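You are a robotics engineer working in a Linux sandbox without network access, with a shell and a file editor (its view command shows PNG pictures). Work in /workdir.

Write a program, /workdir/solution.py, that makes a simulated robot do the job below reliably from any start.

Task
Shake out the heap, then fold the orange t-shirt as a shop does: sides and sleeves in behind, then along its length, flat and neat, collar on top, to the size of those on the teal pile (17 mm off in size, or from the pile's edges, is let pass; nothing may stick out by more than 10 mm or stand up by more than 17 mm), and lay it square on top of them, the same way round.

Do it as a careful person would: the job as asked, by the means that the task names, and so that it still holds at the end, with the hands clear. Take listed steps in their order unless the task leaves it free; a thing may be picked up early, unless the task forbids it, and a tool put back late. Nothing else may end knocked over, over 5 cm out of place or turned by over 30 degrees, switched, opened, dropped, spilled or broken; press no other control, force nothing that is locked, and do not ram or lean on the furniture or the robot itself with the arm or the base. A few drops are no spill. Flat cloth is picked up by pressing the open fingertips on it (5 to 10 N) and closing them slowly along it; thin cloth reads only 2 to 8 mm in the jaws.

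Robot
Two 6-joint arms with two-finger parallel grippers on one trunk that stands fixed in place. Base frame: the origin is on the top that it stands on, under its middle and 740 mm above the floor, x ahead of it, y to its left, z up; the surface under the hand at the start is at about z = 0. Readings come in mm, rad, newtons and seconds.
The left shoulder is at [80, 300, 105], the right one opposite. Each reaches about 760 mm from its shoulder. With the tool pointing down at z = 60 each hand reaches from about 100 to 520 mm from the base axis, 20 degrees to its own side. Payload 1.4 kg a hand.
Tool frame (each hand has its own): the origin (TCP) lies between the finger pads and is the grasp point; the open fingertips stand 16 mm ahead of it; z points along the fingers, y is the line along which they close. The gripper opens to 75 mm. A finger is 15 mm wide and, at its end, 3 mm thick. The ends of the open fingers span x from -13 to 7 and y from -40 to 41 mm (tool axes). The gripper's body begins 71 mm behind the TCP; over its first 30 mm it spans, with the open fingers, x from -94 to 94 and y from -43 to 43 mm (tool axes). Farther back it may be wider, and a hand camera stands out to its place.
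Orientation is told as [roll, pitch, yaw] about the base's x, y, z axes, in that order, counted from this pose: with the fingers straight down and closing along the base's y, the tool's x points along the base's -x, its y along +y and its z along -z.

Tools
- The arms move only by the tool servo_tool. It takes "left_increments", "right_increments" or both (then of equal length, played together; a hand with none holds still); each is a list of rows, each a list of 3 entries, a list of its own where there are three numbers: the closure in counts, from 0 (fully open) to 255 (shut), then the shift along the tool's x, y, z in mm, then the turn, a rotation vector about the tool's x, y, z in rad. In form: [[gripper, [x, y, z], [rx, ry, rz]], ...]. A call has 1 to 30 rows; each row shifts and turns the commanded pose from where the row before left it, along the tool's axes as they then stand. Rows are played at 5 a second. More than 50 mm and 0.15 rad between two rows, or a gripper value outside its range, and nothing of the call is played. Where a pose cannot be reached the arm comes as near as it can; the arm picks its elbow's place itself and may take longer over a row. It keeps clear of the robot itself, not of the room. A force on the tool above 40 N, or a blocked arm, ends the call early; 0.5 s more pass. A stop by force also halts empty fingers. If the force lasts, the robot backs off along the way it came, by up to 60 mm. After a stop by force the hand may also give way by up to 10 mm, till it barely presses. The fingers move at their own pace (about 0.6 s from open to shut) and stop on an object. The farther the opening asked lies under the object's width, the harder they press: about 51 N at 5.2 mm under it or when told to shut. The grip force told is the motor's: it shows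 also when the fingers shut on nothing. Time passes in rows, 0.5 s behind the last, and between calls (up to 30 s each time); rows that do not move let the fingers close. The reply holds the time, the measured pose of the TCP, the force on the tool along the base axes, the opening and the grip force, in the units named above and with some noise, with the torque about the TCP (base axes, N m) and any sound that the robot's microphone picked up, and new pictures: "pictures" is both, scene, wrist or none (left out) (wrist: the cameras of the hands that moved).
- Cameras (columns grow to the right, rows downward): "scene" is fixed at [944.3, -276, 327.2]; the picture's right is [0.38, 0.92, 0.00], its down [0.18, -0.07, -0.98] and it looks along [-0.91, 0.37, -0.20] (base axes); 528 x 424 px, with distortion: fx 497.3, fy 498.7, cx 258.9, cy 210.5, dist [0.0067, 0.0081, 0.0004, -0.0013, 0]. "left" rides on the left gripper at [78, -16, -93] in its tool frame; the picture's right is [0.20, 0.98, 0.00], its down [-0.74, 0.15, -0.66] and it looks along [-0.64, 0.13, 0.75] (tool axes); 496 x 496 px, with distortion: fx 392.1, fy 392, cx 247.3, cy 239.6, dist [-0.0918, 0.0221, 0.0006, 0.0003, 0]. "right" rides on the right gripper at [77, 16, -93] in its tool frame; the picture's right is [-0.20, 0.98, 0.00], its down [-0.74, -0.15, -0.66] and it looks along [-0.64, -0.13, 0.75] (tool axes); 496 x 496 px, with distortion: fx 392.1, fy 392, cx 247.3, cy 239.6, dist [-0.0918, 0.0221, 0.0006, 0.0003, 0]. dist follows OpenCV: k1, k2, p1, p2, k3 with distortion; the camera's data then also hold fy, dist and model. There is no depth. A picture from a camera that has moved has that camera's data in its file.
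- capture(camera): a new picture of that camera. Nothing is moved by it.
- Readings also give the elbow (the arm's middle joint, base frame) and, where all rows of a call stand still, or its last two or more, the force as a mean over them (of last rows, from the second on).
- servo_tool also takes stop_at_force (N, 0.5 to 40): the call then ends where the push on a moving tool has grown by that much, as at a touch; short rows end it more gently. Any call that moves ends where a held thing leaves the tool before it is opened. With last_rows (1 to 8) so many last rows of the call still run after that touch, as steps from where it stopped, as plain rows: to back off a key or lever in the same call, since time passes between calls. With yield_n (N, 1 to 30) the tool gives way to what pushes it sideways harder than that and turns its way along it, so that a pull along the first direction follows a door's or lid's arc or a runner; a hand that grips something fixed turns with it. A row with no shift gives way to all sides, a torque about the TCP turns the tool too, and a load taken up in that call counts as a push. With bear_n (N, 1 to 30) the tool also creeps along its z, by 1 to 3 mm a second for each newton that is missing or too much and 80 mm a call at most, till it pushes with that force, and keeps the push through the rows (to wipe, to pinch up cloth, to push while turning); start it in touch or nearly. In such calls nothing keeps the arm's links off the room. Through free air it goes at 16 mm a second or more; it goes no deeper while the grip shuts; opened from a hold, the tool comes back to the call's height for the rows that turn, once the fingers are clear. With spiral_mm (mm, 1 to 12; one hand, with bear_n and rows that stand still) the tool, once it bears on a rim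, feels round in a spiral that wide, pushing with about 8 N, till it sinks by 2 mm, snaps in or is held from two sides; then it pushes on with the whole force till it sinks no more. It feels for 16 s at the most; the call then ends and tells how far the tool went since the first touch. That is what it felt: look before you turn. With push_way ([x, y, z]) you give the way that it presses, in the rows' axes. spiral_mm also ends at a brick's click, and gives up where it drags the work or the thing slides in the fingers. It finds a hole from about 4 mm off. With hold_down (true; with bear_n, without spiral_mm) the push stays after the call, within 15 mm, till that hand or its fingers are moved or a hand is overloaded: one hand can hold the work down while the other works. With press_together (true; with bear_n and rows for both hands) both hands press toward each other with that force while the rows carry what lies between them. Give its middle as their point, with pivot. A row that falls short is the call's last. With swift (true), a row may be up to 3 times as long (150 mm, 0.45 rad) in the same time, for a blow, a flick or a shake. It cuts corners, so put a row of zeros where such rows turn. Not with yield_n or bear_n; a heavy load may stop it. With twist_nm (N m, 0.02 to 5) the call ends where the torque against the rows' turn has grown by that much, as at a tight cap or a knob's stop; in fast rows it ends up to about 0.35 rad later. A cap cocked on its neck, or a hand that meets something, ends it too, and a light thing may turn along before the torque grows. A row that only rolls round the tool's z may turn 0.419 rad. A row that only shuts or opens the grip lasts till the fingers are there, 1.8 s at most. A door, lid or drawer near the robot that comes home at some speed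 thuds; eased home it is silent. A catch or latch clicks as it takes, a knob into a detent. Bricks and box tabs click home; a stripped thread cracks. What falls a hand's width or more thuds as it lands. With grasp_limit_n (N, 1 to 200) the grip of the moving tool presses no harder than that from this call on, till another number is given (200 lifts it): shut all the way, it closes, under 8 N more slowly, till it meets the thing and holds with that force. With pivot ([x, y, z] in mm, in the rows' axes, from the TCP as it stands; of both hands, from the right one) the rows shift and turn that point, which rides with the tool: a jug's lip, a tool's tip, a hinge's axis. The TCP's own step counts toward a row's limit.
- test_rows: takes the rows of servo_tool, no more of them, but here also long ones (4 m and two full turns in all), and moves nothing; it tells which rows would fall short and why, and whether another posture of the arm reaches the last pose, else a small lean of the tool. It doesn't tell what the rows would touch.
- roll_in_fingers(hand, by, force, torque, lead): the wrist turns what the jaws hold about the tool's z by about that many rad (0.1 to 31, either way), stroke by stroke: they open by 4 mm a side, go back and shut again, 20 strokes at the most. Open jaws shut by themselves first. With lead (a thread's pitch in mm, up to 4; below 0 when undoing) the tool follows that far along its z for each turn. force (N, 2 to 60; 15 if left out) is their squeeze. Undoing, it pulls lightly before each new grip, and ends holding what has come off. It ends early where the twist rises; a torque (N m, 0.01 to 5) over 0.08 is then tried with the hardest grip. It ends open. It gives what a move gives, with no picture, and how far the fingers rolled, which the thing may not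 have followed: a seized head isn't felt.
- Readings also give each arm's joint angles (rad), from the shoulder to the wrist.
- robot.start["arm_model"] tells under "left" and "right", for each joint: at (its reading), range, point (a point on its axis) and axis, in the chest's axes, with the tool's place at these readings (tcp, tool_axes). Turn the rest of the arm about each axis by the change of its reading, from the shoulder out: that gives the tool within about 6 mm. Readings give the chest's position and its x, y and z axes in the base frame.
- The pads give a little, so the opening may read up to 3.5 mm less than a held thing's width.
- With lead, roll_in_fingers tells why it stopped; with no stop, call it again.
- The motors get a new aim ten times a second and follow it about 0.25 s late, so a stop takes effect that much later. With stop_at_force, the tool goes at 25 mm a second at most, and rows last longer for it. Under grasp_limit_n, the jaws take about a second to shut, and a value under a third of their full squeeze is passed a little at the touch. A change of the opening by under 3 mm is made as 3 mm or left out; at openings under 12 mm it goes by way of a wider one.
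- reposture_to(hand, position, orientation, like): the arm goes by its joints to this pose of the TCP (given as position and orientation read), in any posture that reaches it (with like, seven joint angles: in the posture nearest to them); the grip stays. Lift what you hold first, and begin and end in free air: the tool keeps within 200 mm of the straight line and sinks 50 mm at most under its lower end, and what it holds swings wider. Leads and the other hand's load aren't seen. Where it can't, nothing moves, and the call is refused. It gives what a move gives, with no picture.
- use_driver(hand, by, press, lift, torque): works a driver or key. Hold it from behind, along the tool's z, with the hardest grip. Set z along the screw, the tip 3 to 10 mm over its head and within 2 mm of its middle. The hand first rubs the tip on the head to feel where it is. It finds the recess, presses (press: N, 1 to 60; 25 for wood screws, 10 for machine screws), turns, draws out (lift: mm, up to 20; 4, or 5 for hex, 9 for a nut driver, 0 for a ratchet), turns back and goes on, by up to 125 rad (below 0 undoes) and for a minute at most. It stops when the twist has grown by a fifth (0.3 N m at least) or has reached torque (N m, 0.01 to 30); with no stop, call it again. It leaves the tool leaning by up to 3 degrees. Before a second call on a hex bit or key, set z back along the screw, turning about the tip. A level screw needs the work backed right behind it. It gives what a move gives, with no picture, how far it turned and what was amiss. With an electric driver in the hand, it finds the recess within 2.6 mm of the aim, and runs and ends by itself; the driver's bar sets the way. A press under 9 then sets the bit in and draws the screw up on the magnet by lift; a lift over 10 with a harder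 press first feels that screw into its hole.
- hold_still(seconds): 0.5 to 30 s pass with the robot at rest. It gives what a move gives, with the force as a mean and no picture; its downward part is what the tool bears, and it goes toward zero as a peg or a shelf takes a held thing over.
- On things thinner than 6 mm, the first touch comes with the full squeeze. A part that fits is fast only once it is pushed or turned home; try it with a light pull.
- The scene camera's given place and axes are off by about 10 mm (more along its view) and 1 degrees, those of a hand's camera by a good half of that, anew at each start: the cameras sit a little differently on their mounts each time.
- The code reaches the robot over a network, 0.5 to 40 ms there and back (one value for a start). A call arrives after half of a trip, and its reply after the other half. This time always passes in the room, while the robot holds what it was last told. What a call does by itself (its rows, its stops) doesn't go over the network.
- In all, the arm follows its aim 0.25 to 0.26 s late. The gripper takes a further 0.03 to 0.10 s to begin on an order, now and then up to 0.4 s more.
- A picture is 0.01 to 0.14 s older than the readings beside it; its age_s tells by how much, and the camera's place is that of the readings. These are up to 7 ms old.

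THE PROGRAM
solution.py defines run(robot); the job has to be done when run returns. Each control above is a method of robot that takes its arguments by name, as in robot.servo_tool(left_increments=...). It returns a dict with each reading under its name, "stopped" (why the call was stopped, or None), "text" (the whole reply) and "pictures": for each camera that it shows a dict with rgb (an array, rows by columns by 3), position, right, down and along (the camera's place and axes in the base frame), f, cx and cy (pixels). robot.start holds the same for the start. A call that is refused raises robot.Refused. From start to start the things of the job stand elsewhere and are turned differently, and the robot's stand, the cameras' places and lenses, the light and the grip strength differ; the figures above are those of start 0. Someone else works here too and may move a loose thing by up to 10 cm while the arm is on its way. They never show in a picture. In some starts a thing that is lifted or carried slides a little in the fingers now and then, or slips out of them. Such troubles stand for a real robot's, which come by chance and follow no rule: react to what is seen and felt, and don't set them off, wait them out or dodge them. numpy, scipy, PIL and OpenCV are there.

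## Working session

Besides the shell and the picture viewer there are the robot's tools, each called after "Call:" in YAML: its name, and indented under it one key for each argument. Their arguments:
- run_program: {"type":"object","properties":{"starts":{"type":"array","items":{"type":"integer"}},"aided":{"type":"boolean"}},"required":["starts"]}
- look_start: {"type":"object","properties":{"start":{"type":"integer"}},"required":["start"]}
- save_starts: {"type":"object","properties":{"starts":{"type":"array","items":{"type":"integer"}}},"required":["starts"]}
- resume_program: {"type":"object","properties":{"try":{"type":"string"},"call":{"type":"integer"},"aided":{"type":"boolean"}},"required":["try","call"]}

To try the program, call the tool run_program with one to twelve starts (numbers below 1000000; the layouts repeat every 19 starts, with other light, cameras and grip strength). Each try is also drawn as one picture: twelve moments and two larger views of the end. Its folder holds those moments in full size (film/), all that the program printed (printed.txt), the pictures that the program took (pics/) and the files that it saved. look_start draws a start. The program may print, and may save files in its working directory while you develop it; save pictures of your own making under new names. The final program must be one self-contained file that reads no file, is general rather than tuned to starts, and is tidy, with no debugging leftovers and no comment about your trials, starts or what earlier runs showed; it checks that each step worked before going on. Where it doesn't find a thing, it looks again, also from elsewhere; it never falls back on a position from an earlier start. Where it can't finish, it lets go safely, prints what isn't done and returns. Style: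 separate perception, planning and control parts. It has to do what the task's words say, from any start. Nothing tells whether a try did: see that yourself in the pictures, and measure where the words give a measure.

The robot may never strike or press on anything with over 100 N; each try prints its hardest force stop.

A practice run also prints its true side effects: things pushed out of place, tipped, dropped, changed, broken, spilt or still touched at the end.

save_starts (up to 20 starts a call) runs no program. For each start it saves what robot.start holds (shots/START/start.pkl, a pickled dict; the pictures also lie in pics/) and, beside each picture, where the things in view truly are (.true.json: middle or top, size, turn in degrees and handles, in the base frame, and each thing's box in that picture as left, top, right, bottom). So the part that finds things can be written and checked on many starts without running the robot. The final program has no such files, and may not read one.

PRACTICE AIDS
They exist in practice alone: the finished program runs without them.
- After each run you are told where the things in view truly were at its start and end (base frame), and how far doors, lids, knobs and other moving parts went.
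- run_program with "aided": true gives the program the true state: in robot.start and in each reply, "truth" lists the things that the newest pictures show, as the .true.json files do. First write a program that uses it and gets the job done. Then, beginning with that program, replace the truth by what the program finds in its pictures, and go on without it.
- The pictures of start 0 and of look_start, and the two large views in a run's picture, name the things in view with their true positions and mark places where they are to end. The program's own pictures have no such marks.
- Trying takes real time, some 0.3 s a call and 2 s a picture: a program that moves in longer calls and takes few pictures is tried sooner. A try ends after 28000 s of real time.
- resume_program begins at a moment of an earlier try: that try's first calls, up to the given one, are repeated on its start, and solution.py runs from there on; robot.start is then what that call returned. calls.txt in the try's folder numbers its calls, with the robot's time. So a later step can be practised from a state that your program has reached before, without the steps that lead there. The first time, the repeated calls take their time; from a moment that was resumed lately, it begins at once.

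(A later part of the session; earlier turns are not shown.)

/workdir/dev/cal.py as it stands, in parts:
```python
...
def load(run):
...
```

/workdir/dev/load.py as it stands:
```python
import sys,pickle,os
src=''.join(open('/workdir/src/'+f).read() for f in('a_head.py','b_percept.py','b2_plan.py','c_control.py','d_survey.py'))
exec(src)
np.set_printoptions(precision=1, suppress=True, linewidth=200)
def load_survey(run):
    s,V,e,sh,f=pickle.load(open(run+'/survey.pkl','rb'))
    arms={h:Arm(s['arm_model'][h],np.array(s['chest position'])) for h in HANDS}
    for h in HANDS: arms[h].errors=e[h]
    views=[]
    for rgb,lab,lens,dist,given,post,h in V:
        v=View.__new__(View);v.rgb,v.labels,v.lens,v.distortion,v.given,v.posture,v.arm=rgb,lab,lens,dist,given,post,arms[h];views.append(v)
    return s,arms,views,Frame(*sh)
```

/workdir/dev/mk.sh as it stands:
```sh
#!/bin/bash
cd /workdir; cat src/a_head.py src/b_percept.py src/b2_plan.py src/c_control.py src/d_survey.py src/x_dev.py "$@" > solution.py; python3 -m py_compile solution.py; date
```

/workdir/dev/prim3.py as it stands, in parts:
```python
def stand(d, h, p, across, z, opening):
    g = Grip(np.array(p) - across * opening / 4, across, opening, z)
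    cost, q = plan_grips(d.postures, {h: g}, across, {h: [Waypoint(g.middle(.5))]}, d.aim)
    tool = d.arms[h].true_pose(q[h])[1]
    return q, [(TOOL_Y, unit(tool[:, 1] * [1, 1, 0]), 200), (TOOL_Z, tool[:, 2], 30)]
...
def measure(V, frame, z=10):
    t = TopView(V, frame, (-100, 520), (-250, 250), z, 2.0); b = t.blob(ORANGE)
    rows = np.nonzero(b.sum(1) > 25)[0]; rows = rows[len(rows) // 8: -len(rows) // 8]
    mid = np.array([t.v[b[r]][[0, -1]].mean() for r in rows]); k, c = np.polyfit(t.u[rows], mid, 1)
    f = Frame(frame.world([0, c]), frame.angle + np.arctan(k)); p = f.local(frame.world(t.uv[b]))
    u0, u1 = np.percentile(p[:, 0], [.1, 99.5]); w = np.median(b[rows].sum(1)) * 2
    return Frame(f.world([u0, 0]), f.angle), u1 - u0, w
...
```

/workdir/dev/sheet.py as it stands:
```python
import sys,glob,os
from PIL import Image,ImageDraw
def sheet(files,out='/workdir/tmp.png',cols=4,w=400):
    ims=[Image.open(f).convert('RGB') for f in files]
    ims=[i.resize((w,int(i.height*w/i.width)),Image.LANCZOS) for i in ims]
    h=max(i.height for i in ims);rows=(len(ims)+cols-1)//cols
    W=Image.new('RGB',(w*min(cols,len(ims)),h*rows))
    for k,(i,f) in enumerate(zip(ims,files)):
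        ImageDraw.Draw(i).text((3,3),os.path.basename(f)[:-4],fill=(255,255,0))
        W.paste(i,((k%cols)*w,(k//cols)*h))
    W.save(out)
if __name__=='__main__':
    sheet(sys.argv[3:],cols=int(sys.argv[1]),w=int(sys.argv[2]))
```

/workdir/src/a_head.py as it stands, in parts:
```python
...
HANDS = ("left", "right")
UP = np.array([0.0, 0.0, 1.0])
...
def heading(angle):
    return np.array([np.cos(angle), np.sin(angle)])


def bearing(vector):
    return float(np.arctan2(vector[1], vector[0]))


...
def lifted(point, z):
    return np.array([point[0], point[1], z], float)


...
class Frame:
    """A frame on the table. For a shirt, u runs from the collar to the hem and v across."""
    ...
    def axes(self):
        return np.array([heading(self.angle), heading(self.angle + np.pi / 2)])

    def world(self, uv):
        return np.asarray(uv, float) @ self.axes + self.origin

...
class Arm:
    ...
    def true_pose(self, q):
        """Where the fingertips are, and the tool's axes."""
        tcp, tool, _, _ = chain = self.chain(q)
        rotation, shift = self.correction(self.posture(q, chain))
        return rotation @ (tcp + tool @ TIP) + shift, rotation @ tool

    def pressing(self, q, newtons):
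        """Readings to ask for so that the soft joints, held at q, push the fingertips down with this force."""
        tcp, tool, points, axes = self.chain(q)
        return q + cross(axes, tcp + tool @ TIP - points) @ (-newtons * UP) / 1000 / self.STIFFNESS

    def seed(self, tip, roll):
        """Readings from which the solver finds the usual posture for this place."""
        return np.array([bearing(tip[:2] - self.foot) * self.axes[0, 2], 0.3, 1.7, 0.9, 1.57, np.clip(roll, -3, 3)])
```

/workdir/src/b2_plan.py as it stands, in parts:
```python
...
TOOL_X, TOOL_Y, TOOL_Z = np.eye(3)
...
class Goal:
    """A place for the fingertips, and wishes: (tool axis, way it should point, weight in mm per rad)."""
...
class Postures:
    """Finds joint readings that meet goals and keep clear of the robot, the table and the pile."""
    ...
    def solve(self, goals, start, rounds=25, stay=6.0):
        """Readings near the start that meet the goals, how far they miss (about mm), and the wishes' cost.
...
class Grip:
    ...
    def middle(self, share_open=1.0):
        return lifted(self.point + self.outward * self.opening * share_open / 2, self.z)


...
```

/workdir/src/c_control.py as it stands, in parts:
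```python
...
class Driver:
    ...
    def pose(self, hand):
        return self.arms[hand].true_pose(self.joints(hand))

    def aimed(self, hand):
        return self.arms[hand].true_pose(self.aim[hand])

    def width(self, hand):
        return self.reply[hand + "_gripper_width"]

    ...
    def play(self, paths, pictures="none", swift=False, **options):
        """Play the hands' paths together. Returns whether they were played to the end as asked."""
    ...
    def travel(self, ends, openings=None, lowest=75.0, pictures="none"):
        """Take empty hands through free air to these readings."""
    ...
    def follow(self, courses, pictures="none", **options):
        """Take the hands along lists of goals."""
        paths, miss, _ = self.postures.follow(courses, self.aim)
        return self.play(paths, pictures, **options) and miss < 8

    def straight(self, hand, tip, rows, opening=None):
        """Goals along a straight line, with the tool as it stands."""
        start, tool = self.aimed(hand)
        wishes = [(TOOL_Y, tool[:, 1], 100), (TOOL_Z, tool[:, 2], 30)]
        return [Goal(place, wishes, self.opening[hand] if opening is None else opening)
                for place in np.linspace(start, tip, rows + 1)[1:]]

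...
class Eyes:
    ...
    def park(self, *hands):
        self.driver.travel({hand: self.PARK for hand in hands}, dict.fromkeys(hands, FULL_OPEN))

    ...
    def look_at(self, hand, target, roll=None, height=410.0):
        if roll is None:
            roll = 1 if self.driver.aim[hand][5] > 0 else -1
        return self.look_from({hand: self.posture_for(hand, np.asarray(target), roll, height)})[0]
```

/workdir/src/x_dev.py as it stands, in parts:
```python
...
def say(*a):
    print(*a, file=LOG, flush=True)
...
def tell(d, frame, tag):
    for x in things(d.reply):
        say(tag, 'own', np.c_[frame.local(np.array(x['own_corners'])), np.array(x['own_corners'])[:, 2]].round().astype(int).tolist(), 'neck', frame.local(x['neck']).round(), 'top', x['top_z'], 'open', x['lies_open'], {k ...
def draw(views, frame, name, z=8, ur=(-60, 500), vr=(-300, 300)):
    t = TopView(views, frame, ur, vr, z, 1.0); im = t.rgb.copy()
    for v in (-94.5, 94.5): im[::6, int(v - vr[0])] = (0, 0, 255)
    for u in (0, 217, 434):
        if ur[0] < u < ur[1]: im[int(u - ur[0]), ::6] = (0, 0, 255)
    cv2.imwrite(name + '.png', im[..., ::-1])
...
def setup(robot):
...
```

View /workdir/tmp.png

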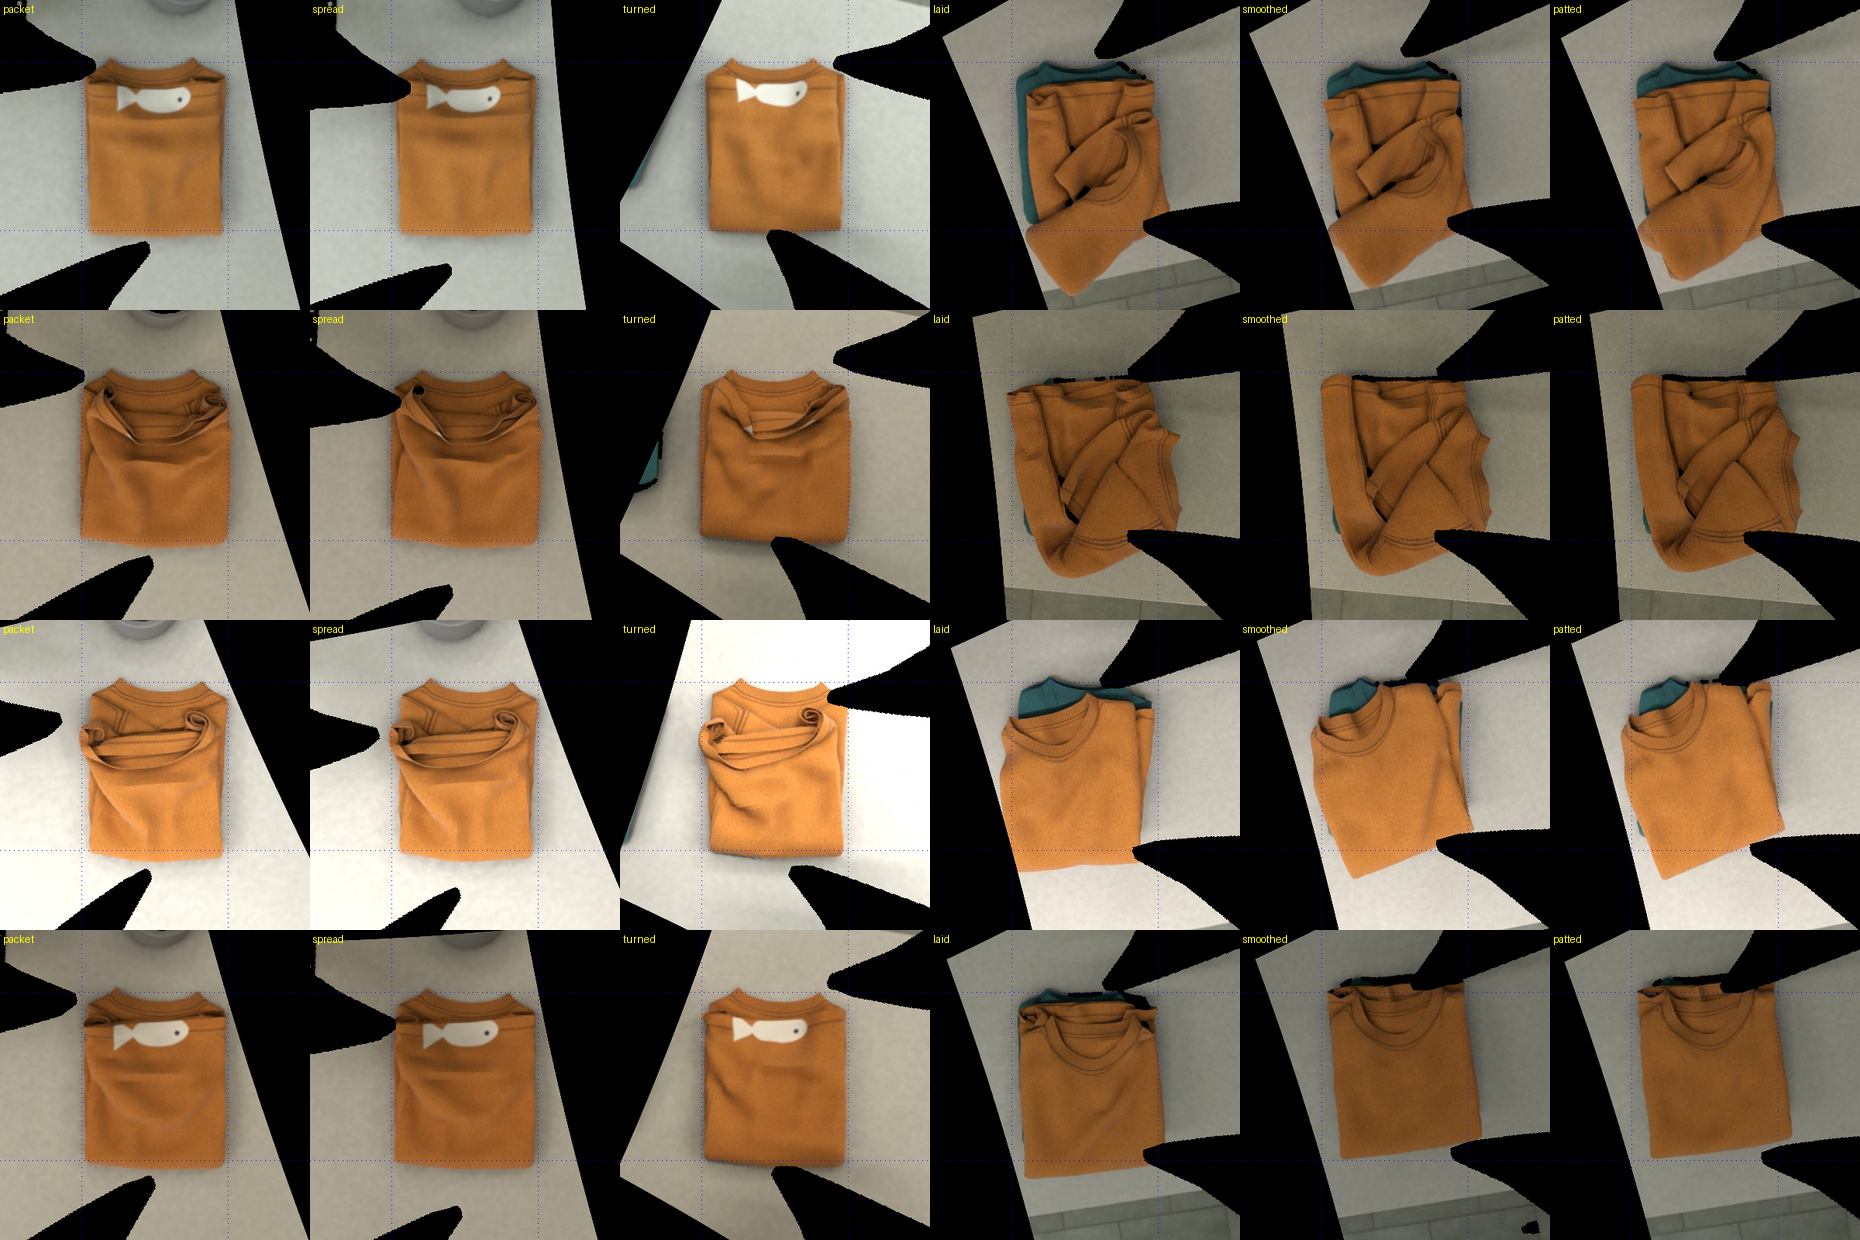

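```bash
cd /workdir && grep -h "spread cost" runs/023_start*/log.txt; cat > dev/p4.py <<'EOF'
exec(open('/workdir/dev/load.py').read())
s,arms,views,shirt=load_survey('/workdir/runs/006_start12')
np.set_printoptions(precision=2, suppress=True, linewidth=200)
a=arms['left']; print(a.limits, a.points, a.axes, a.home, a.tcp, sep='\n'); print(arms['right'].axes)
P=Postures(arms)
def side_goal(h,c,ang,z,lean,beta,sign):
    sg=1 if h=='left' else -1
    inward=-sg*heading(ang+np.pi/2); way=lifted(heading(bearing(inward)+sg*beta),0)
    zt=np.sin(lean)*way-np.cos(lean)*UP; y=np.cos(lean)*way+np.sin(lean)*UP
    return Goal(lifted(c-70*inward,z),[(TOOL_Z,zt,60),(TOOL_Y,sign*y,60)])
def best(h,g):
    out=[]
    for j6 in (-1.5,0,1.5):
      for j5 in (.6,1.57,2.5):
        q0=arms[h].seed(g.tip,j6); q0[4]=j5
        q,miss,cost=P.solve({h:g},{h:q0},stay=1.,rounds=40); out.append((10*miss+cost,q[h]))
    return min(out,key=lambda x:x[0])
for c in ((230,0),(230,100),(230,200),(280,100),(430,-100),(430,0),(430,100),(500,0)):
    for h in HANDS:
        for sign in (1,-1):
            cost,q=best(h,side_goal(h,np.array(c,float),0,8 if c[0]>400 else 55,.95,0,sign))
            print(c,h,sign,'%.0f'%cost,q)
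EOF
python3 dev/p4.py
```

```text
spread cost inf
spread cost 33.073710547756036
spread cost inf
spread cost 30.41138009630366
spread cost inf
spread cost 33.59986060916901
spread cost inf
spread cost 23.906655375542204
[[-2.58  3.02]
 [-0.7   2.06]
 [ 0.03  3.05]
 [-1.54  1.54]
 [ 0.03  3.11]
 [-2.06  2.06]]
[[ 59.9 300.   64.2]
 [ 79.9 299.8 105.1]
 [192.7 298.9 343.8]
 [444.7 296.9 353.3]
 [483.4 296.6 278.9]
 [443.5 296.7 244. ]]
[[ 0.    0.   -1.  ]
 [ 0.01  1.    0.  ]
 [ 0.01  1.    0.  ]
 [ 0.01  1.    0.  ]
 [ 1.   -0.01 -0.01]
 [ 0.01  0.01  1.  ]]
[0.01 0.44 1.33 1.38 1.57 0.01]
[398.1 296.  113.5]
[[ 0.    0.    1.  ]
 [-0.01  1.    0.  ]
 [-0.01  1.    0.  ]
 [-0.01  1.    0.  ]
 [-1.   -0.01  0.02]
 [-0.02  0.   -1.  ]]
(230, 0) left 1 19 [ 0.68 -0.6   2.76  0.24  0.9  -1.96]
(230, 0) left -1 0 [ 0.39 -0.16  2.55  0.2   0.71  0.65]
(230, 0) right 1 0 [ 0.4  -0.2   2.59  0.18  0.73  0.66]
(230, 0) right -1 22 [ 0.78 -0.6   2.7   0.36  1.06 -1.96]
(230, 100) left 1 36 [-0.3   0.18  2.58  1.19  0.59  1.96]
(230, 100) left -1 20 [-0.02  0.11  2.29  1.    0.67 -0.16]
(230, 100) right 1 0 [ 0.74 -0.01  2.48 -0.16  0.93  1.04]
(230, 100) right -1 0 [ 1.02 -0.25  2.71 -0.27  1.14 -1.88]
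(230, 200) left 1 16 [-0.76  0.15  2.4   1.43  1.    1.96]
(230, 200) left -1 13 [-0.46  0.29  2.14  1.36  0.83 -0.79]
(230, 200) right 1 0 [ 0.96  0.25  2.2  -0.24  1.09  1.22]
(230, 200) right -1 0 [ 1.19  0.11  2.39 -0.35  1.27 -1.76]
(280, 100) left 1 39 [-0.23  0.37  2.34  1.26  0.57  1.96]
(280, 100) left -1 0 [-0.06  0.1   2.26  0.81  0.62 -0.08]
(280, 100) right 1 0 [ 0.63  0.13  2.31 -0.06  0.86  0.94]
(280, 100) right -1 3 [ 0.86 -0.13  2.61 -0.25  1.04 -1.96]
(430, -100) left 1 17 [ 0.58  0.42  2.22 -0.37  0.89 -1.96]
(430, -100) left -1 0 [0.42 0.7  1.64 0.21 0.73 0.7 ]
(430, -100) right 1 0 [-0.04  0.65  1.67  0.8   0.63 -0.04]
(430, -100) right -1 44 [ 0.08  0.11  2.73 -0.61  0.78 -1.96]
(430, 0) left 1 30 [ 0.35  0.26  2.49 -0.49  0.83 -1.96]
(430, 0) left -1 0 [0.2  0.64 1.72 0.45 0.64 0.37]
(430, 0) right 1 0 [0.21 0.6  1.76 0.42 0.65 0.38]
(430, 0) right -1 29 [ 0.36  0.22  2.53 -0.5   0.84 -1.96]
(430, 100) left 1 46 [ 0.08  0.16  2.69 -0.61  0.77 -1.96]
(430, 100) left -1 0 [-0.04  0.68  1.63  0.83  0.61 -0.04]
(430, 100) right 1 0 [0.43 0.66 1.69 0.18 0.74 0.7 ]
(430, 100) right -1 17 [ 0.58  0.38  2.26 -0.4   0.9  -1.96]
(500, 0) left 1 33 [ 0.29  0.45  2.22 -0.41  0.78 -1.96]
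(500, 0) left -1 0 [0.17 0.89 1.26 0.7  0.63 0.32]
(500, 0) right 1 0 [0.18 0.85 1.31 0.66 0.65 0.33]
(500, 0) right -1 32 [ 0.29  0.41  2.26 -0.43  0.79 -1.96]
```

```bash
cd /workdir && grep -n -E "slide2|RESULT spread|travel<park" runs/023_start2/log.txt | sed -n 1,40p | cut -c1-110 | tail -22; cat > dev/prim9.py <<'EOF'
def jaw_axes(h, inward, lean, flip=0., about=None):
    way = lifted(inward, 0); z = np.sin(lean) * way - np.cos(lean) * UP; y = np.cos(lean) * way + np.sin(lean) * UP
    return z, y
def scoop_goal(h, low, inward, lean, opening, sign):
    z, y = jaw_axes(h, inward, lean)
    return Goal(low + y * opening / 2, [(TOOL_Z, z, 60), (TOOL_Y, sign * y, 100)], opening)
SIGN = {'left': -1, 'right': 1}
def scoop(d, jobs, lean=.95, depth=28., opening=66., force=3., gap=14., z=1., pics='both'):
    P = d.postures
    G = lambda h, s, k, w: scoop_goal(h, lifted(jobs[h][0] + s * jobs[h][1], z + k), jobs[h][1], lean, w, SIGN[h])
    seeds = {h: np.r_[d.arms[h].seed(jobs[h][0], .3)[:4], .8, .3] for h in jobs}
    q, miss, cost = P.solve({h: G(h, -gap, 70, opening) for h in jobs}, {**d.aim, **seeds}, stay=1., rounds=40); say('scoop', miss, cost)
    d.travel({h: q[h] for h in jobs}, dict.fromkeys(jobs, opening), lowest=90)
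    d.follow({h: [G(h, -gap, k, opening) for k in (45, 25, 10, 4)] for h in jobs})
    steps = [(-gap, opening)] * 2 + [(s, opening) for s in np.linspace(-gap, depth, 9)[1:]] + [(depth, opening)]
    n = len(steps); steps += [(depth, w) for w in np.linspace(opening, 0, 9)[1:]] + [(depth, 0)]
    paths, miss, _ = P.follow({h: [G(h, s, 0, w) for s, w in steps] for h in jobs}, d.aim)
    press = {h: [(d.arms[h].pressing(x, force), w) for x, w in paths[h]] for h in jobs}
    for a, b in ((0, 2), (2, 7), (7, n), (n, None)):
        d.play({h: press[h][a:b] for h in jobs}, pics)
        for h in jobs:
            tip, tool = d.pose(h); low = tip - SIGN[h] * tool[:, 1] * d.width(h) / 2
            say('   low tip', h, 'in', round((low[:2] - jobs[h][0]) @ jobs[h][1], 1), 'z', round(low[2], 1), 'w', d.width(h))
EOF
cat > dev/e18.py <<'EOF'
def run(robot):
    d, eyes, shirt = setup(robot)
    f = Frame(np.array([300., -140]), np.pi + .2); f = Frame(f.world([-110, 0]), f.angle)
    V = [eyes.look_at('right', f.world([110, 0]), 1)]; eyes.park('right'); f, L, W = measure(V, f, 12); f, L, W = measure(V, f, 12); draw(V, f, 'turned', 15, (-80, 320), (-200, 200)); tell(d, f, 'RESULT turned')
    side = {'left': -1, 'right': 1}
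    scoop(d, {h: (f.world([45, sg * W / 2]), -sg * f.axes[1]) for h, sg in side.items()}); tell(d, f, 'scooped')
    for k in range(2):
        d.follow({h: d.straight(h, d.aimed(h)[0] + lifted(f.axes[0] * 30, 100), 6) for h in HANDS}, 'both'); tell(d, f, 'lifted')
EOF
dev/mk.sh dev/prim2.py dev/prim3.py dev/prim6.py dev/prim7.py dev/prim8.py dev/prim9.py dev/e18.py
```

```text
73:RESULT spread [-0.9  3.8] 222.59239229321827 174.0
74:RESULT spread own [[36, 64, 26], [40, -71, 27], [85, 48, 14], [89, -40, 11]] neck [11. -3.] top 42.0 open 0
76:  [50] travel<slide2      t=128.2 real=379 r aim[220.9 -28.1  83. ] off[-2.4 -0.5  5.4] z[  -2    4 -100] F
77:  [51] follow<slide2      t=129.1 real=381 r aim[220.9 -28.1  33. ] off[-0.8  1.6  5. ] z[  -2    4 -100] F
78:  [53] slide2<first_part  t=139.2 real=466 r aim[ 293.  -141.5    0.9] off[ 5.5  3.4 10.5] z[  -1    1 -100
79:  [54] follow<slide2      t=140.4 real=473 r aim[ 300. -140.   83.] off[-1.2 -0.4 -3.9] z[  -1   -1 -100] F
80:  [55] travel<park        t=144.0 real=476 r aim[ 285.6 -411.   200.5] off[ 0.5 -2.3 -3.8] z[ 27  -8 -96] F
83:  [57] travel<park        t=148.7 real=482 r aim[ 285.6 -411.   200.5] off[ 0.6 -2.  -3.8] z[ 27  -8 -96] F
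91:  [63] travel<park        t=164.7 real=500 l aim[282.5 413.4 201.1] off[-0.2 -2.5  0.6] z[ 26  13 -96] F[-1
99:  [68] travel<park        t=182.1 real=517 l aim[282.5 413.4 201.1] off[ 0.2 -1.7  1.7] z[ 26  13 -96] F[-0
100:  [68] travel<park        t=182.1 real=517 r aim[ 285.6 -411.   200.5] off[ 2.9 -4.4  0.9] z[ 27  -8 -96] 
103:  [70] travel<park        t=187.2 real=521 r aim[ 285.6 -411.   200.5] off[-0.8  0.5 -0.8] z[ 28  -7 -96] 
108:  [72] travel<park        t=192.3 real=526 l aim[282.5 413.4 201.1] off[-0.1 -6.7 -0.9] z[ 26  13 -96] F[ 
142:  [83] travel<park        t=225.3 real=703 l aim[282.5 413.4 201.1] off[ 0.4 -2.3  1.7] z[ 27  13 -95] F[-
143:  [83] travel<park        t=225.3 real=703 r aim[ 285.6 -411.   200.5] off[ 2.7 -2.2 -5.9] z[ 27  -8 -96] 
151:  [87] travel<park        t=239.4 real=745 r aim[ 285.6 -411.   200.5] off[ 4.  -0.6 -6.1] z[ 27  -7 -96] 
155:  [89] travel<slide2      t=245.9 real=750 l aim[323. 105. 129.] off[-1.6  0.8  2.2] z[   4   -3 -100] F[-
156:  [90] follow<slide2      t=247.0 real=752 l aim[323. 105.  79.] off[ 2.  -0.4  3.5] z[   0    0 -100] F[-
157:  [91] slide2<second_part t=249.0 real=764 l aim[311.1 117.8  48.6] off[11.4 -8.2  4.5] z[   4   -2 -100] 
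158:  [92] follow<slide2      t=250.1 real=770 l aim[310.4 117.9 129. ] off[ 0.8  1.3 -6.5] z[   1   -1 -100] 
163:  [95] travel<park        t=256.4 real=778 l aim[282.5 413.4 201.1] off[1.8 1.2 1.5] z[ 27  13 -95] F[-0.1
164:  [95] travel<park        t=256.4 real=778 r aim[ 285.6 -411.   200.5] off[ 4.3 -0.7 -4.6] z[ 27  -7 -96] 
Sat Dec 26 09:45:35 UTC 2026
```

Call:
resume_program:
  try: "023_start2"
  call: 55
  aided: true

```text
start 2: the program ran to its end; ended at 161 s after 10 calls; force stops 1, the hardest at 40 N; side effects: tee is still touched; picture: runs/024_start2/film.png
truly, at the start (base frame, mm): orange t-shirt middle [288.0, -26.0, 2.0], its own corners (two of the hem, then the upper outer ends) [[514.0, 147.0, 2.0], [524.0, -186.0, 2.0], [181.0, -282.0, 3.0], [166.0, 223.0, 3.0]], the middle of its top edge [85.0, -32.0, 2.0], 100% lying open; folded teal t-shirt middle [337.0, 416.0, 31.0], turned 76.0 degrees; folded teal t-shirt middle [328.0, 416.0, 10.0], turned 73.0 degrees
truly, at the end (base frame, mm): orange t-shirt middle [278.0, -131.0, 152.0], its own corners (two of the hem, then the upper outer ends) [[327.0, -183.0, 224.0], [299.0, -70.0, 227.0], [291.0, -173.0, 181.0], [264.0, -104.0, 188.0]], the middle of its top edge [343.0, -118.0, 193.0], 13% lying open
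```

```bash
cd /workdir && R=$(ls -d runs/* | tail -1); echo $R; cut -c1-190 $R/log.txt; python3 dev/sheet.py 6 310 $R/pics/*left.png $(ls $R/pics/*right.png | tail -6) $(ls $R/pics/*scene.png | tail -6); ls $R/pics | grep png | tr '\n' ' '
```

```text
runs/024_start2
  [1] travel<look_from   t=146.7 real=403 r aim[ 265.3 -155.   271.1] off[0.3 0.6 6.5] z[ 29  45 -84] F[-0.5 -0.3 -0.1] w=74.5 
  [2] travel<park        t=149.2 real=405 r aim[ 285.6 -411.   200.5] off[-2.5  3.6  3.9] z[ 28  -7 -96] F[-0.3  0.2 -0.4] w=74.5 
RESULT turned own [[28, 59, 25], [32, -73, 27], [81, 45, 14], [82, -44, 11]] neck [ 5. -4.] top 37.0 open 0.27 {}
scoop 0.06257843260303357 4.073760028850222
  [3] travel<scoop       t=151.4 real=407 l aim[342.9 -40.1  97.8] off[-0.3 -2.2  8.1] z[ 20 -80 -57] F[ 1.1 -0.2  0.4] w=66.0 
  [3] travel<scoop       t=151.4 real=407 r aim[ 381.5 -199.1   97.8] off[2.2 4.  2.7] z[-11  80 -59] F[-1.   0.3  0.3] w=65.6 
  [4] follow<scoop       t=152.8 real=409 l aim[342.9 -40.1  31.8] off[ 3.6 -3.8 10.6] z[ 20 -80 -57] F[-0.2  0.2  0.8] w=66.0 
  [4] follow<scoop       t=152.8 real=409 r aim[ 381.5 -199.1   31.8] off[4.3 3.7 9.5] z[-17  80 -58] F[-0.3  0.2  0.2] w=65.6 
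  [5] scoop<run          t=153.8 real=414 l aim[337.4 -31.9  10.3] off[ 5.  -7.9 18.7] z[ 19 -78 -60] F[-0.5  1.6  3.6] w=65.6 
  [5] scoop<run          t=153.8 real=414 r aim[ 383.6 -204.1   15.7] off[ 3.2  4.  14.2] z[-17  78 -60] F[ 0.1 -0.3  2.1] w=65.3 
   low tip left in -14.8 z 2.7 w 65.6
   low tip right in -16.5 z 3.8 w 65.3
  [6] scoop<run          t=155.3 real=421 l aim[343.4 -56.8   8.9] off[ 6.1  6.2 19.8] z[ 19 -77 -61] F[-2.1  4.1  4. ] w=66.0 
  [6] scoop<run          t=155.3 real=421 r aim[ 377.  -178.5   15.9] off[ 10.1 -12.   13. ] z[-16  76 -63] F[ 4.  -8.3  8.9] w=65.6 
   low tip left in -3.3 z 2.6 w 66.0
   low tip right in -8.4 z 3.4 w 65.6
  [7] scoop<run          t=156.7 real=430 l aim[347.  -71.8   8. ] off[ 9.1  6.8 20.3] z[ 20 -76 -62] F[-1.   6.9  5.7] w=66.0 
  [7] scoop<run          t=156.7 real=430 r aim[ 373.1 -163.3   15.9] off[ 13.8 -12.7  12.7] z[-14  75 -64] F[ 3.5 -6.7  6.9] w=65.6 
   low tip left in 12.2 z 2.4 w 66.0
   low tip right in 5.4 z 3.5 w 65.6
  [8] scoop<run          t=157.6 real=436 l aim[351.7 -69.2  24.1] off[0. 0. 0.] z[ 19 -76 -62] F[0.3 0.4 0.2] w=49.3 FAIL stopped in row 2 (right hand): the force on the tool passed its lim
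  [8] scoop<run          t=157.6 real=436 r aim[ 383.  -171.5   26.3] off[0. 0. 0.] z[-16  76 -63] F[-0.2 -1.2  3.1] w=57.5 FAIL stopped in row 2 (right hand): the force on the tool passed i
   low tip left in 20.2 z 4.8 w 49.3
   low tip right in 13.6 z 3.9 w 57.5
scooped own [[29, 57, 30], [28, -62, 37], [82, 46, 15], [81, -40, 13]] neck [ 6. -1.] top 46.0 open 0.25 {}
  [9] follow<run         t=159.4 real=446 l aim[322.6 -76.2 124.1] off[-0.9  3.1 -7.9] z[ 18 -75 -63] F[ 1.5 -0.8  0.3] w=7.8 
  [9] follow<run         t=159.4 real=446 r aim[ 353.8 -178.6  126.3] off[ 0.4  0.5 -6.7] z[-16  76 -63] F[ 0.4  0.3 -0.9] w=7.8 
lifted own [[61, 55, 121], [63, -66, 128], [102, 38, 87], [108, -39, 94]] neck [34. -6.] top 136.0 open 0.18 {}
  [10] follow<run         t=161.2 real=457 l aim[293.4 -83.3 224.1] off[ 0.1 -0.4 -7.7] z[ 19 -75 -63] F[-0.1  0.2 -1.2] w=7.8 
  [10] follow<run         t=161.2 real=457 r aim[ 324.7 -185.6  226.3] off[ 0.3  2.  -3.8] z[ 10  79 -61] F[0.9 0.2 0.2] w=7.8 
lifted own [[94, 53, 224], [95, -63, 227], [127, 35, 181], [137, -38, 188]] neck [63. -6.] top 238.0 open 0.13 {}
077_right.png 082_left.png 082_right.png 082_scene.png 083_left.png 083_right.png 083_scene.png 084_left.png 084_right.png 084_scene.png 085_left.png 085_right.png 085_scene.png 086_left.png 086_right.png 086_scene.png 087_left.png 087_right.png 087_scene.png 
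```

View /workdir/tmp.png

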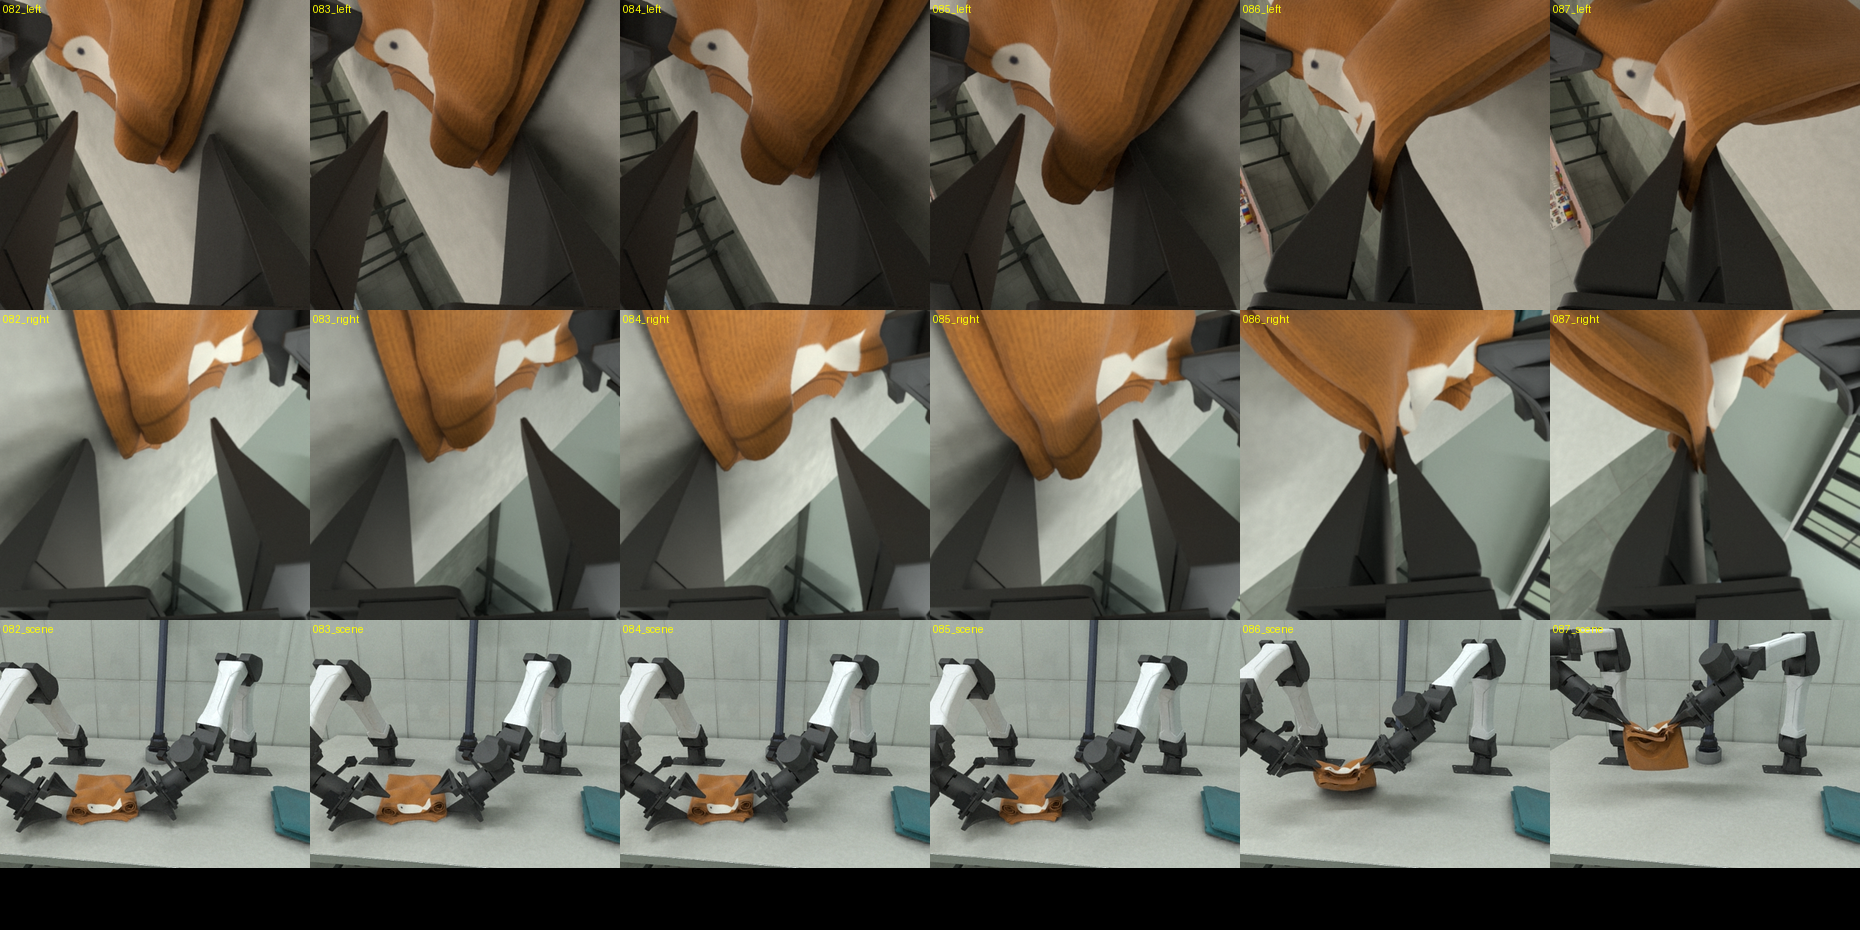

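```bash
cd /workdir && cat > dev/prim9.py <<'EOF'
SIDE = {'left': 1, 'right': -1}
@dataclass
class Hold:
    """Both hands at the sides of the cloth: the middle between them, the way ahead, and how the jaws stand."""
    middle: np.ndarray
    angle: float
    half: float
    lean: float
    roll: float = 0.
    opening: float = 0.
    def goal(self, h):
        ahead, inward = lifted(heading(self.angle), 0), -SIDE[h] * lifted(heading(self.angle + np.pi / 2), 0)
        z = np.sin(self.lean) * inward - np.cos(self.lean) * UP; y = np.cos(self.lean) * inward + np.sin(self.lean) * UP
        return Goal(self.middle - self.half * inward, [(TOOL_Z, z, 50), (TOOL_Y, -SIDE[h] * (np.cos(self.roll) * y - np.sin(self.roll) * ahead), 50)], self.opening)
def courses(holds): return {h: [k.goal(h) for k in holds] for h in HANDS}
def tween(a, b, n):
    return [Hold(*(x + t * (y - x) for x, y in zip(vars(a).values(), vars(b).values()))) for t in np.linspace(0, 1, n + 1)[1:]]
def first_posture(P, hold):
    seeds = {h: np.r_[P.arms[h].seed(hold.goal(h).tip, .3)[:4], .8, .3] for h in HANDS}
    return P.solve({h: hold.goal(h) for h in HANDS}, seeds, stay=1., rounds=40)
def swing(pivot, angle, half, radius, z0, z1, rolls, leans, power=2., height=None):
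    out = []
    for t, roll, lean in zip(np.linspace(*rolls[:2], len(leans)), np.linspace(*rolls[2:], len(leans)), leans):
        c, s = np.cos(t), np.sin(t); r = (abs(c) ** power + abs(s) ** power) ** (-1 / power)
        out.append(Hold(lifted(pivot + radius * c * r * heading(angle), z0 + (z1 - z0) * s * r), angle, half, lean, roll))
    return out[1:]
EOF
cat > dev/p5.py <<'EOF'
exec(open('/workdir/dev/load.py').read()); exec(open('/workdir/dev/prim9.py').read())
s,arms,views,shirt=load_survey('/workdir/runs/006_start12')
np.set_printoptions(precision=2, suppress=True, linewidth=200)
P=Postures(arms)
def check(name,holds,verbose=False):
    q,miss,cost=first_posture(P,holds[0]); out=[]
    for k in holds:
        q,miss,cost=P.solve({h:k.goal(h) for h in HANDS},q)
        dev=[[np.degrees(np.arccos(np.clip(arms[h].true_pose(q[h])[1]@a@w,-1,1))) for a,w,_ in k.goal(h).wishes] for h in HANDS]
        out.append((miss,dev))
        if verbose: print(k.middle.round(),'%.1f'%miss,np.round(dev).ravel(),q['left'],q['right'])
    D=np.array([np.ravel(d) for _,d in out])
    print(name,'miss %.1f'%max(m for m,_ in out),'start',D[0].round(),'max',D.max(0).round(),'end',D[-1].round())
def hem(o,a,drag,verbose=False):
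    f=Frame(np.array(o,float),np.radians(a)); R=185
    h0=Hold(lifted(f.world([420,0]),28),f.angle,65,.95); piv=f.world([235+drag,0])
    H=[h0]+tween(h0,Hold(lifted(f.world([420+drag,0]),35),f.angle,65,1.),3)+swing(piv,f.angle,65,R,35,170,(0,np.pi/2,0,np.pi/2),np.linspace(1,1.3,6))+swing(piv,f.angle,65,R,35,170,(np.pi/2,np.pi,np.pi/2,np.pi-.2),np.linspace(1.3,1,6))
    check(f'hem {o} {a} {drag}',H,verbose)
hem((65,0),0,100,True)
for o,a in (((65,0),0),((75,-40),0),((80,-100),3),((110,-165),3),((75,50),-12)):
    for drag in (40,80,120): hem(o,a,drag)
def lay(c,a,pc,pa,verbose=False):
    f=Frame(np.array(c,float),np.radians(a)); p=Frame(np.array(pc,float),np.radians(pa)); R=180
    h0=Hold(lifted(f.world([68,0]),28),f.angle,62,.95)
    H=[h0]+swing(f.world([-112,0]),f.angle,62,R,28,200,(0,np.pi/2,0,np.pi/2),np.linspace(.95,1.35,6))
    top=Hold(lifted(p.world([112,0]),240),p.angle,62,1.35,np.pi/2); H+=tween(H[-1],top,5)+swing(p.world([112,0]),p.angle,62,R,62,225,(np.pi/2,np.pi,np.pi/2,np.pi-.1),np.linspace(1.35,1.15,7))
    check(f'lay {c} {a} {pc} {pa}',H,verbose)
lay((370,-200),0,(330,60),0,True)
for pc in ((300,30),(330,60),(360,80),(360,120),(400,100)):
    for pa in (-15,0,15): lay((370,-200),0,pc,pa)
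EOF
python3 dev/p5.py
```

```text
[485.   0.  28.] 0.0 [0. 0. 0. 0.] [0.19 0.8  1.34 0.68 0.64 0.35] [0.19 0.76 1.39 0.65 0.65 0.36]
[518.   0.  30.] 0.0 [1. 0. 1. 0.] [0.17 0.92 1.12 0.77 0.62 0.35] [0.18 0.89 1.16 0.74 0.63 0.36]
[552.   0.  33.] 0.0 [2. 0. 2. 0.] [0.16 1.08 0.81 0.9  0.6  0.35] [0.16 1.04 0.86 0.86 0.61 0.36]
[585.   0.  35.] 0.1 [4. 1. 4. 1.] [0.14 1.26 0.47 1.   0.59 0.4 ] [0.15 1.23 0.51 0.97 0.6  0.4 ]
[576.   0.  77.] 0.0 [3. 0. 3. 0.] [0.15 1.23 0.37 1.12 0.52 0.11] [0.15 1.2  0.4  1.1  0.54 0.1 ]
[550.   0. 114.] 0.0 [0. 0. 1. 0.] [ 0.16  1.09  0.47  1.22  0.47 -0.25] [ 0.17  1.04  0.53  1.18  0.48 -0.25]
[509.   0. 144.] 0.0 [2. 1. 2. 1.] [ 0.17  0.75  0.97  1.03  0.43 -0.54] [ 0.18  0.71  1.02  0.99  0.44 -0.52]
[457.   0. 163.] 0.0 [1. 1. 1. 1.] [ 0.19  0.42  1.45  0.76  0.38 -0.73] [ 0.2   0.38  1.49  0.73  0.39 -0.72]
[400.   0. 170.] 0.0 [1. 1. 1. 1.] [ 0.22  0.11  1.87  0.48  0.35 -0.88] [ 0.22  0.08  1.91  0.46  0.36 -0.88]
[343.   0. 163.] 0.0 [0. 0. 0. 0.] [ 0.29 -0.16  2.15  0.4   0.43 -1.07] [ 0.3  -0.19  2.18  0.38  0.44 -1.07]
[291.   0. 144.] 0.0 [0. 0. 0. 0.] [ 0.39 -0.4   2.38  0.34  0.54 -1.25] [ 0.4  -0.43  2.42  0.33  0.55 -1.25]
[250.   0. 114.] 0.0 [0. 0. 2. 1.] [ 0.53 -0.59  2.6   0.27  0.67 -1.43] [ 0.52 -0.6   2.61  0.29  0.65 -1.46]
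[224.   0.  77.] 0.2 [5. 2. 7. 3.] [ 0.58 -0.6   2.73  0.23  0.68 -1.74] [ 0.56 -0.6   2.74  0.27  0.64 -1.79]
[215.   0.  35.] 0.1 [1. 0. 4. 1.] [ 0.7  -0.6   2.93 -0.03  0.85 -1.92] [ 0.66 -0.6   2.94  0.01  0.79 -1.96]
hem (65, 0) 0 100 miss 0.2 start [0. 0. 0. 0.] max [5. 2. 7. 3.] end [1. 0. 4. 1.]
hem (65, 0) 0 40 miss 0.7 start [0. 0. 0. 0.] max [20.  9. 21. 10.] end [18.  8. 19. 10.]
hem (65, 0) 0 80 miss 0.4 start [0. 0. 0. 0.] max [10.  4. 12.  5.] end [ 8.  2. 10.  5.]
hem (65, 0) 0 120 miss 0.2 start [0. 0. 0. 0.] max [8. 1. 7. 1.] end [0. 0. 0. 0.]
hem (75, -40) 0 40 miss 0.8 start [0. 0. 0. 0.] max [10.  8. 18. 28.] end [ 4.  1. 18. 28.]
hem (75, -40) 0 80 miss 0.7 start [0. 0. 0. 0.] max [ 3.  1.  9. 23.] end [ 0.  0.  9. 23.]
hem (75, -40) 0 120 miss 0.5 start [0. 0. 0. 0.] max [ 9.  2.  9. 15.] end [ 0.  0.  1. 15.]
hem (80, -100) 3 40 miss 0.8 start [0. 0. 0. 0.] max [ 1.  0. 19. 45.] end [ 0.  0. 19. 45.]
hem (80, -100) 3 80 miss 0.8 start [0. 0. 0. 0.] max [ 2.  0. 14. 39.] end [ 0.  0. 14. 39.]
hem (80, -100) 3 120 miss 0.8 start [0. 0. 0. 0.] max [ 8.  2. 14. 33.] end [ 0.  0. 12. 33.]
hem (110, -165) 3 40 miss 3.4 start [0. 0. 2. 0.] max [ 2.  0. 26. 57.] end [ 0.  0. 26. 57.]
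hem (110, -165) 3 80 miss 0.9 start [0. 0. 2. 0.] max [ 9.  2. 24. 50.] end [ 0.  0. 23. 50.]
hem (110, -165) 3 120 miss 1.4 start [0. 0. 2. 0.] max [18.  4. 24. 42.] end [ 0.  0. 24. 42.]
hem (75, 50) -12 40 miss 0.8 start [0. 0. 0. 0.] max [ 7. 25. 21. 12.] end [ 7. 25.  6.  3.]
hem (75, 50) -12 80 miss 0.8 start [0. 0. 0. 0.] max [12. 16. 19. 15.] end [ 6. 16.  9.  3.]
hem (75, 50) -12 120 miss 7.9 start [0. 0. 0. 0.] max [20. 11. 11.  7.] end [13. 11.  3.  3.]
[ 438. -200.   28.] 0.0 [0. 0. 0. 0.] [0.61 0.86 1.28 0.25 0.84 0.91] [-0.26  0.78  1.37  1.25  0.67 -0.39]
[ 429. -200.   81.] 0.0 [0. 0. 1. 1.] [0.62 0.74 1.3  0.26 0.8  0.68] [-0.27  0.67  1.34  1.44  0.6  -0.74]
[ 404. -200.  129.] 0.1 [0. 0. 8. 5.] [0.66 0.57 1.41 0.2  0.78 0.46] [-0.32  0.42  1.53  1.44  0.5  -1.02]
[ 364. -200.  167.] 0.3 [ 0.  0. 15. 13.] [0.72 0.38 1.59 0.09 0.79 0.26] [-0.39  0.13  1.75  1.44  0.44 -1.28]
[ 314. -200.  192.] 1.2 [ 1.  0. 24. 23.] [ 0.82  0.17  1.82 -0.08  0.86  0.08] [-0.45 -0.22  1.93  1.44  0.48 -1.48]
[ 258. -200.  200.] 1.1 [ 0.  0. 40. 24.] [ 0.96 -0.01  2.07 -0.28  0.98 -0.12] [-0.36 -0.6   2.01  1.44  0.75 -1.56]
[ 295. -148.  208.] 0.5 [ 0.  0. 18. 14.] [ 0.77 -0.08  2.1  -0.21  0.8  -0.19] [-0.28 -0.34  2.    1.44  0.4  -1.67]
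[332. -96. 216.] 0.1 [0. 0. 3. 3.] [ 0.57 -0.1   2.07 -0.09  0.6  -0.29] [-0.09 -0.06  1.84  1.44  0.25 -1.71]
[368. -44. 224.] 0.0 [1. 0. 2. 2.] [ 0.37 -0.06  1.97  0.11  0.42 -0.45] [ 0.1   0.01  1.76  1.01  0.24 -1.25]
[405.   8. 232.] 0.0 [2. 1. 2. 1.] [ 0.18  0.05  1.79  0.44  0.27 -0.72] [ 0.24  0.07  1.71  0.56  0.33 -0.79]
[442.  60. 240.] 0.1 [3. 3. 1. 0.] [ 0.02  0.24  1.47  0.98  0.2  -1.15] [ 0.35  0.2   1.58  0.32  0.42 -0.55]
[395.  60. 219.] 0.0 [1. 1. 0. 0.] [ 0.04  0.09  1.67  1.09  0.25 -1.55] [ 0.41  0.01  1.88  0.2   0.48 -0.75]
[352.  60. 203.] 0.0 [0. 0. 0. 0.] [ 0.06 -0.1   1.92  1.04  0.29 -1.8 ] [ 0.49 -0.17  2.11  0.12  0.56 -0.95]
[315.  60. 177.] 0.0 [1. 1. 0. 0.] [ 0.09 -0.3   2.18  0.91  0.33 -1.96] [ 0.58 -0.31  2.33  0.03  0.65 -1.16]
[286.  60. 144.] 0.1 [4. 3. 0. 0.] [ 0.14 -0.54  2.48  0.64  0.42 -1.96] [ 0.66 -0.4   2.53 -0.1   0.74 -1.37]
[268.  60. 104.] 0.4 [ 4. 15.  0.  0.] [ 0.16 -0.6   2.66  0.5   0.44 -1.96] [ 0.73 -0.39  2.71 -0.28  0.81 -1.59]
[262.  60.  62.] 0.7 [ 9. 22.  0.  0.] [ 0.15 -0.6   2.95  0.02  0.41 -1.96] [ 0.75 -0.24  2.85 -0.52  0.85 -1.85]
lay (370, -200) 0 (330, 60) 0 miss 1.2 start [0. 0. 0. 0.] max [ 9. 22. 40. 24.] end [ 9. 22.  0.  0.]
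lay (370, -200) 0 (300, 30) -15 miss 1.2 start [0. 0. 0. 0.] max [18. 25. 40. 24.] end [18. 25.  4.  5.]
lay (370, -200) 0 (300, 30) 0 miss 1.2 start [0. 0. 0. 0.] max [ 6. 16. 40. 24.] end [ 6. 16.  1.  1.]
lay (370, -200) 0 (300, 30) 15 miss 1.2 start [0. 0. 0. 0.] max [22. 11. 40. 24.] end [19.  4. 12. 10.]
lay (370, -200) 0 (330, 60) -15 miss 1.2 start [0. 0. 0. 0.] max [26. 28. 40. 24.] end [26. 28.  0.  1.]
lay (370, -200) 0 (330, 60) 0 miss 1.2 start [0. 0. 0. 0.] max [ 9. 22. 40. 24.] end [ 9. 22.  0.  0.]
lay (370, -200) 0 (330, 60) 15 miss 1.2 start [0. 0. 0. 0.] max [15. 11. 40. 24.] end [13. 11. 10.  9.]
lay (370, -200) 0 (360, 80) -15 miss 1.2 start [0. 0. 0. 0.] max [34. 24. 40. 24.] end [34. 24.  0.  0.]
lay (370, -200) 0 (360, 80) 0 miss 1.2 start [0. 0. 0. 0.] max [15. 19. 40. 24.] end [15. 19.  0.  0.]
lay (370, -200) 0 (360, 80) 15 miss 1.2 start [0. 0. 0. 0.] max [ 7. 10. 40. 24.] end [ 5. 10. 10. 10.]
lay (370, -200) 0 (360, 120) -15 miss 1.2 start [0. 0. 0. 0.] max [36. 41. 40. 24.] end [36. 41.  0.  0.]
lay (370, -200) 0 (360, 120) 0 miss 1.2 start [0. 0. 0. 0.] max [18. 38. 40. 24.] end [18. 38.  0.  0.]
lay (370, -200) 0 (360, 120) 15 miss 1.2 start [0. 0. 0. 0.] max [ 3. 30. 40. 24.] end [ 1. 30.  6.  7.]
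lay (370, -200) 0 (400, 100) -15 miss 1.2 start [0. 0. 0. 0.] max [39. 23. 40. 24.] end [39. 23.  0.  0.]
lay (370, -200) 0 (400, 100) 0 miss 1.2 start [0. 0. 0. 0.] max [23. 16. 40. 24.] end [23. 16.  0.  0.]
lay (370, -200) 0 (400, 100) 15 miss 1.2 start [0. 0. 0. 0.] max [ 7.  6. 40. 24.] end [ 7.  6. 10. 10.]
```

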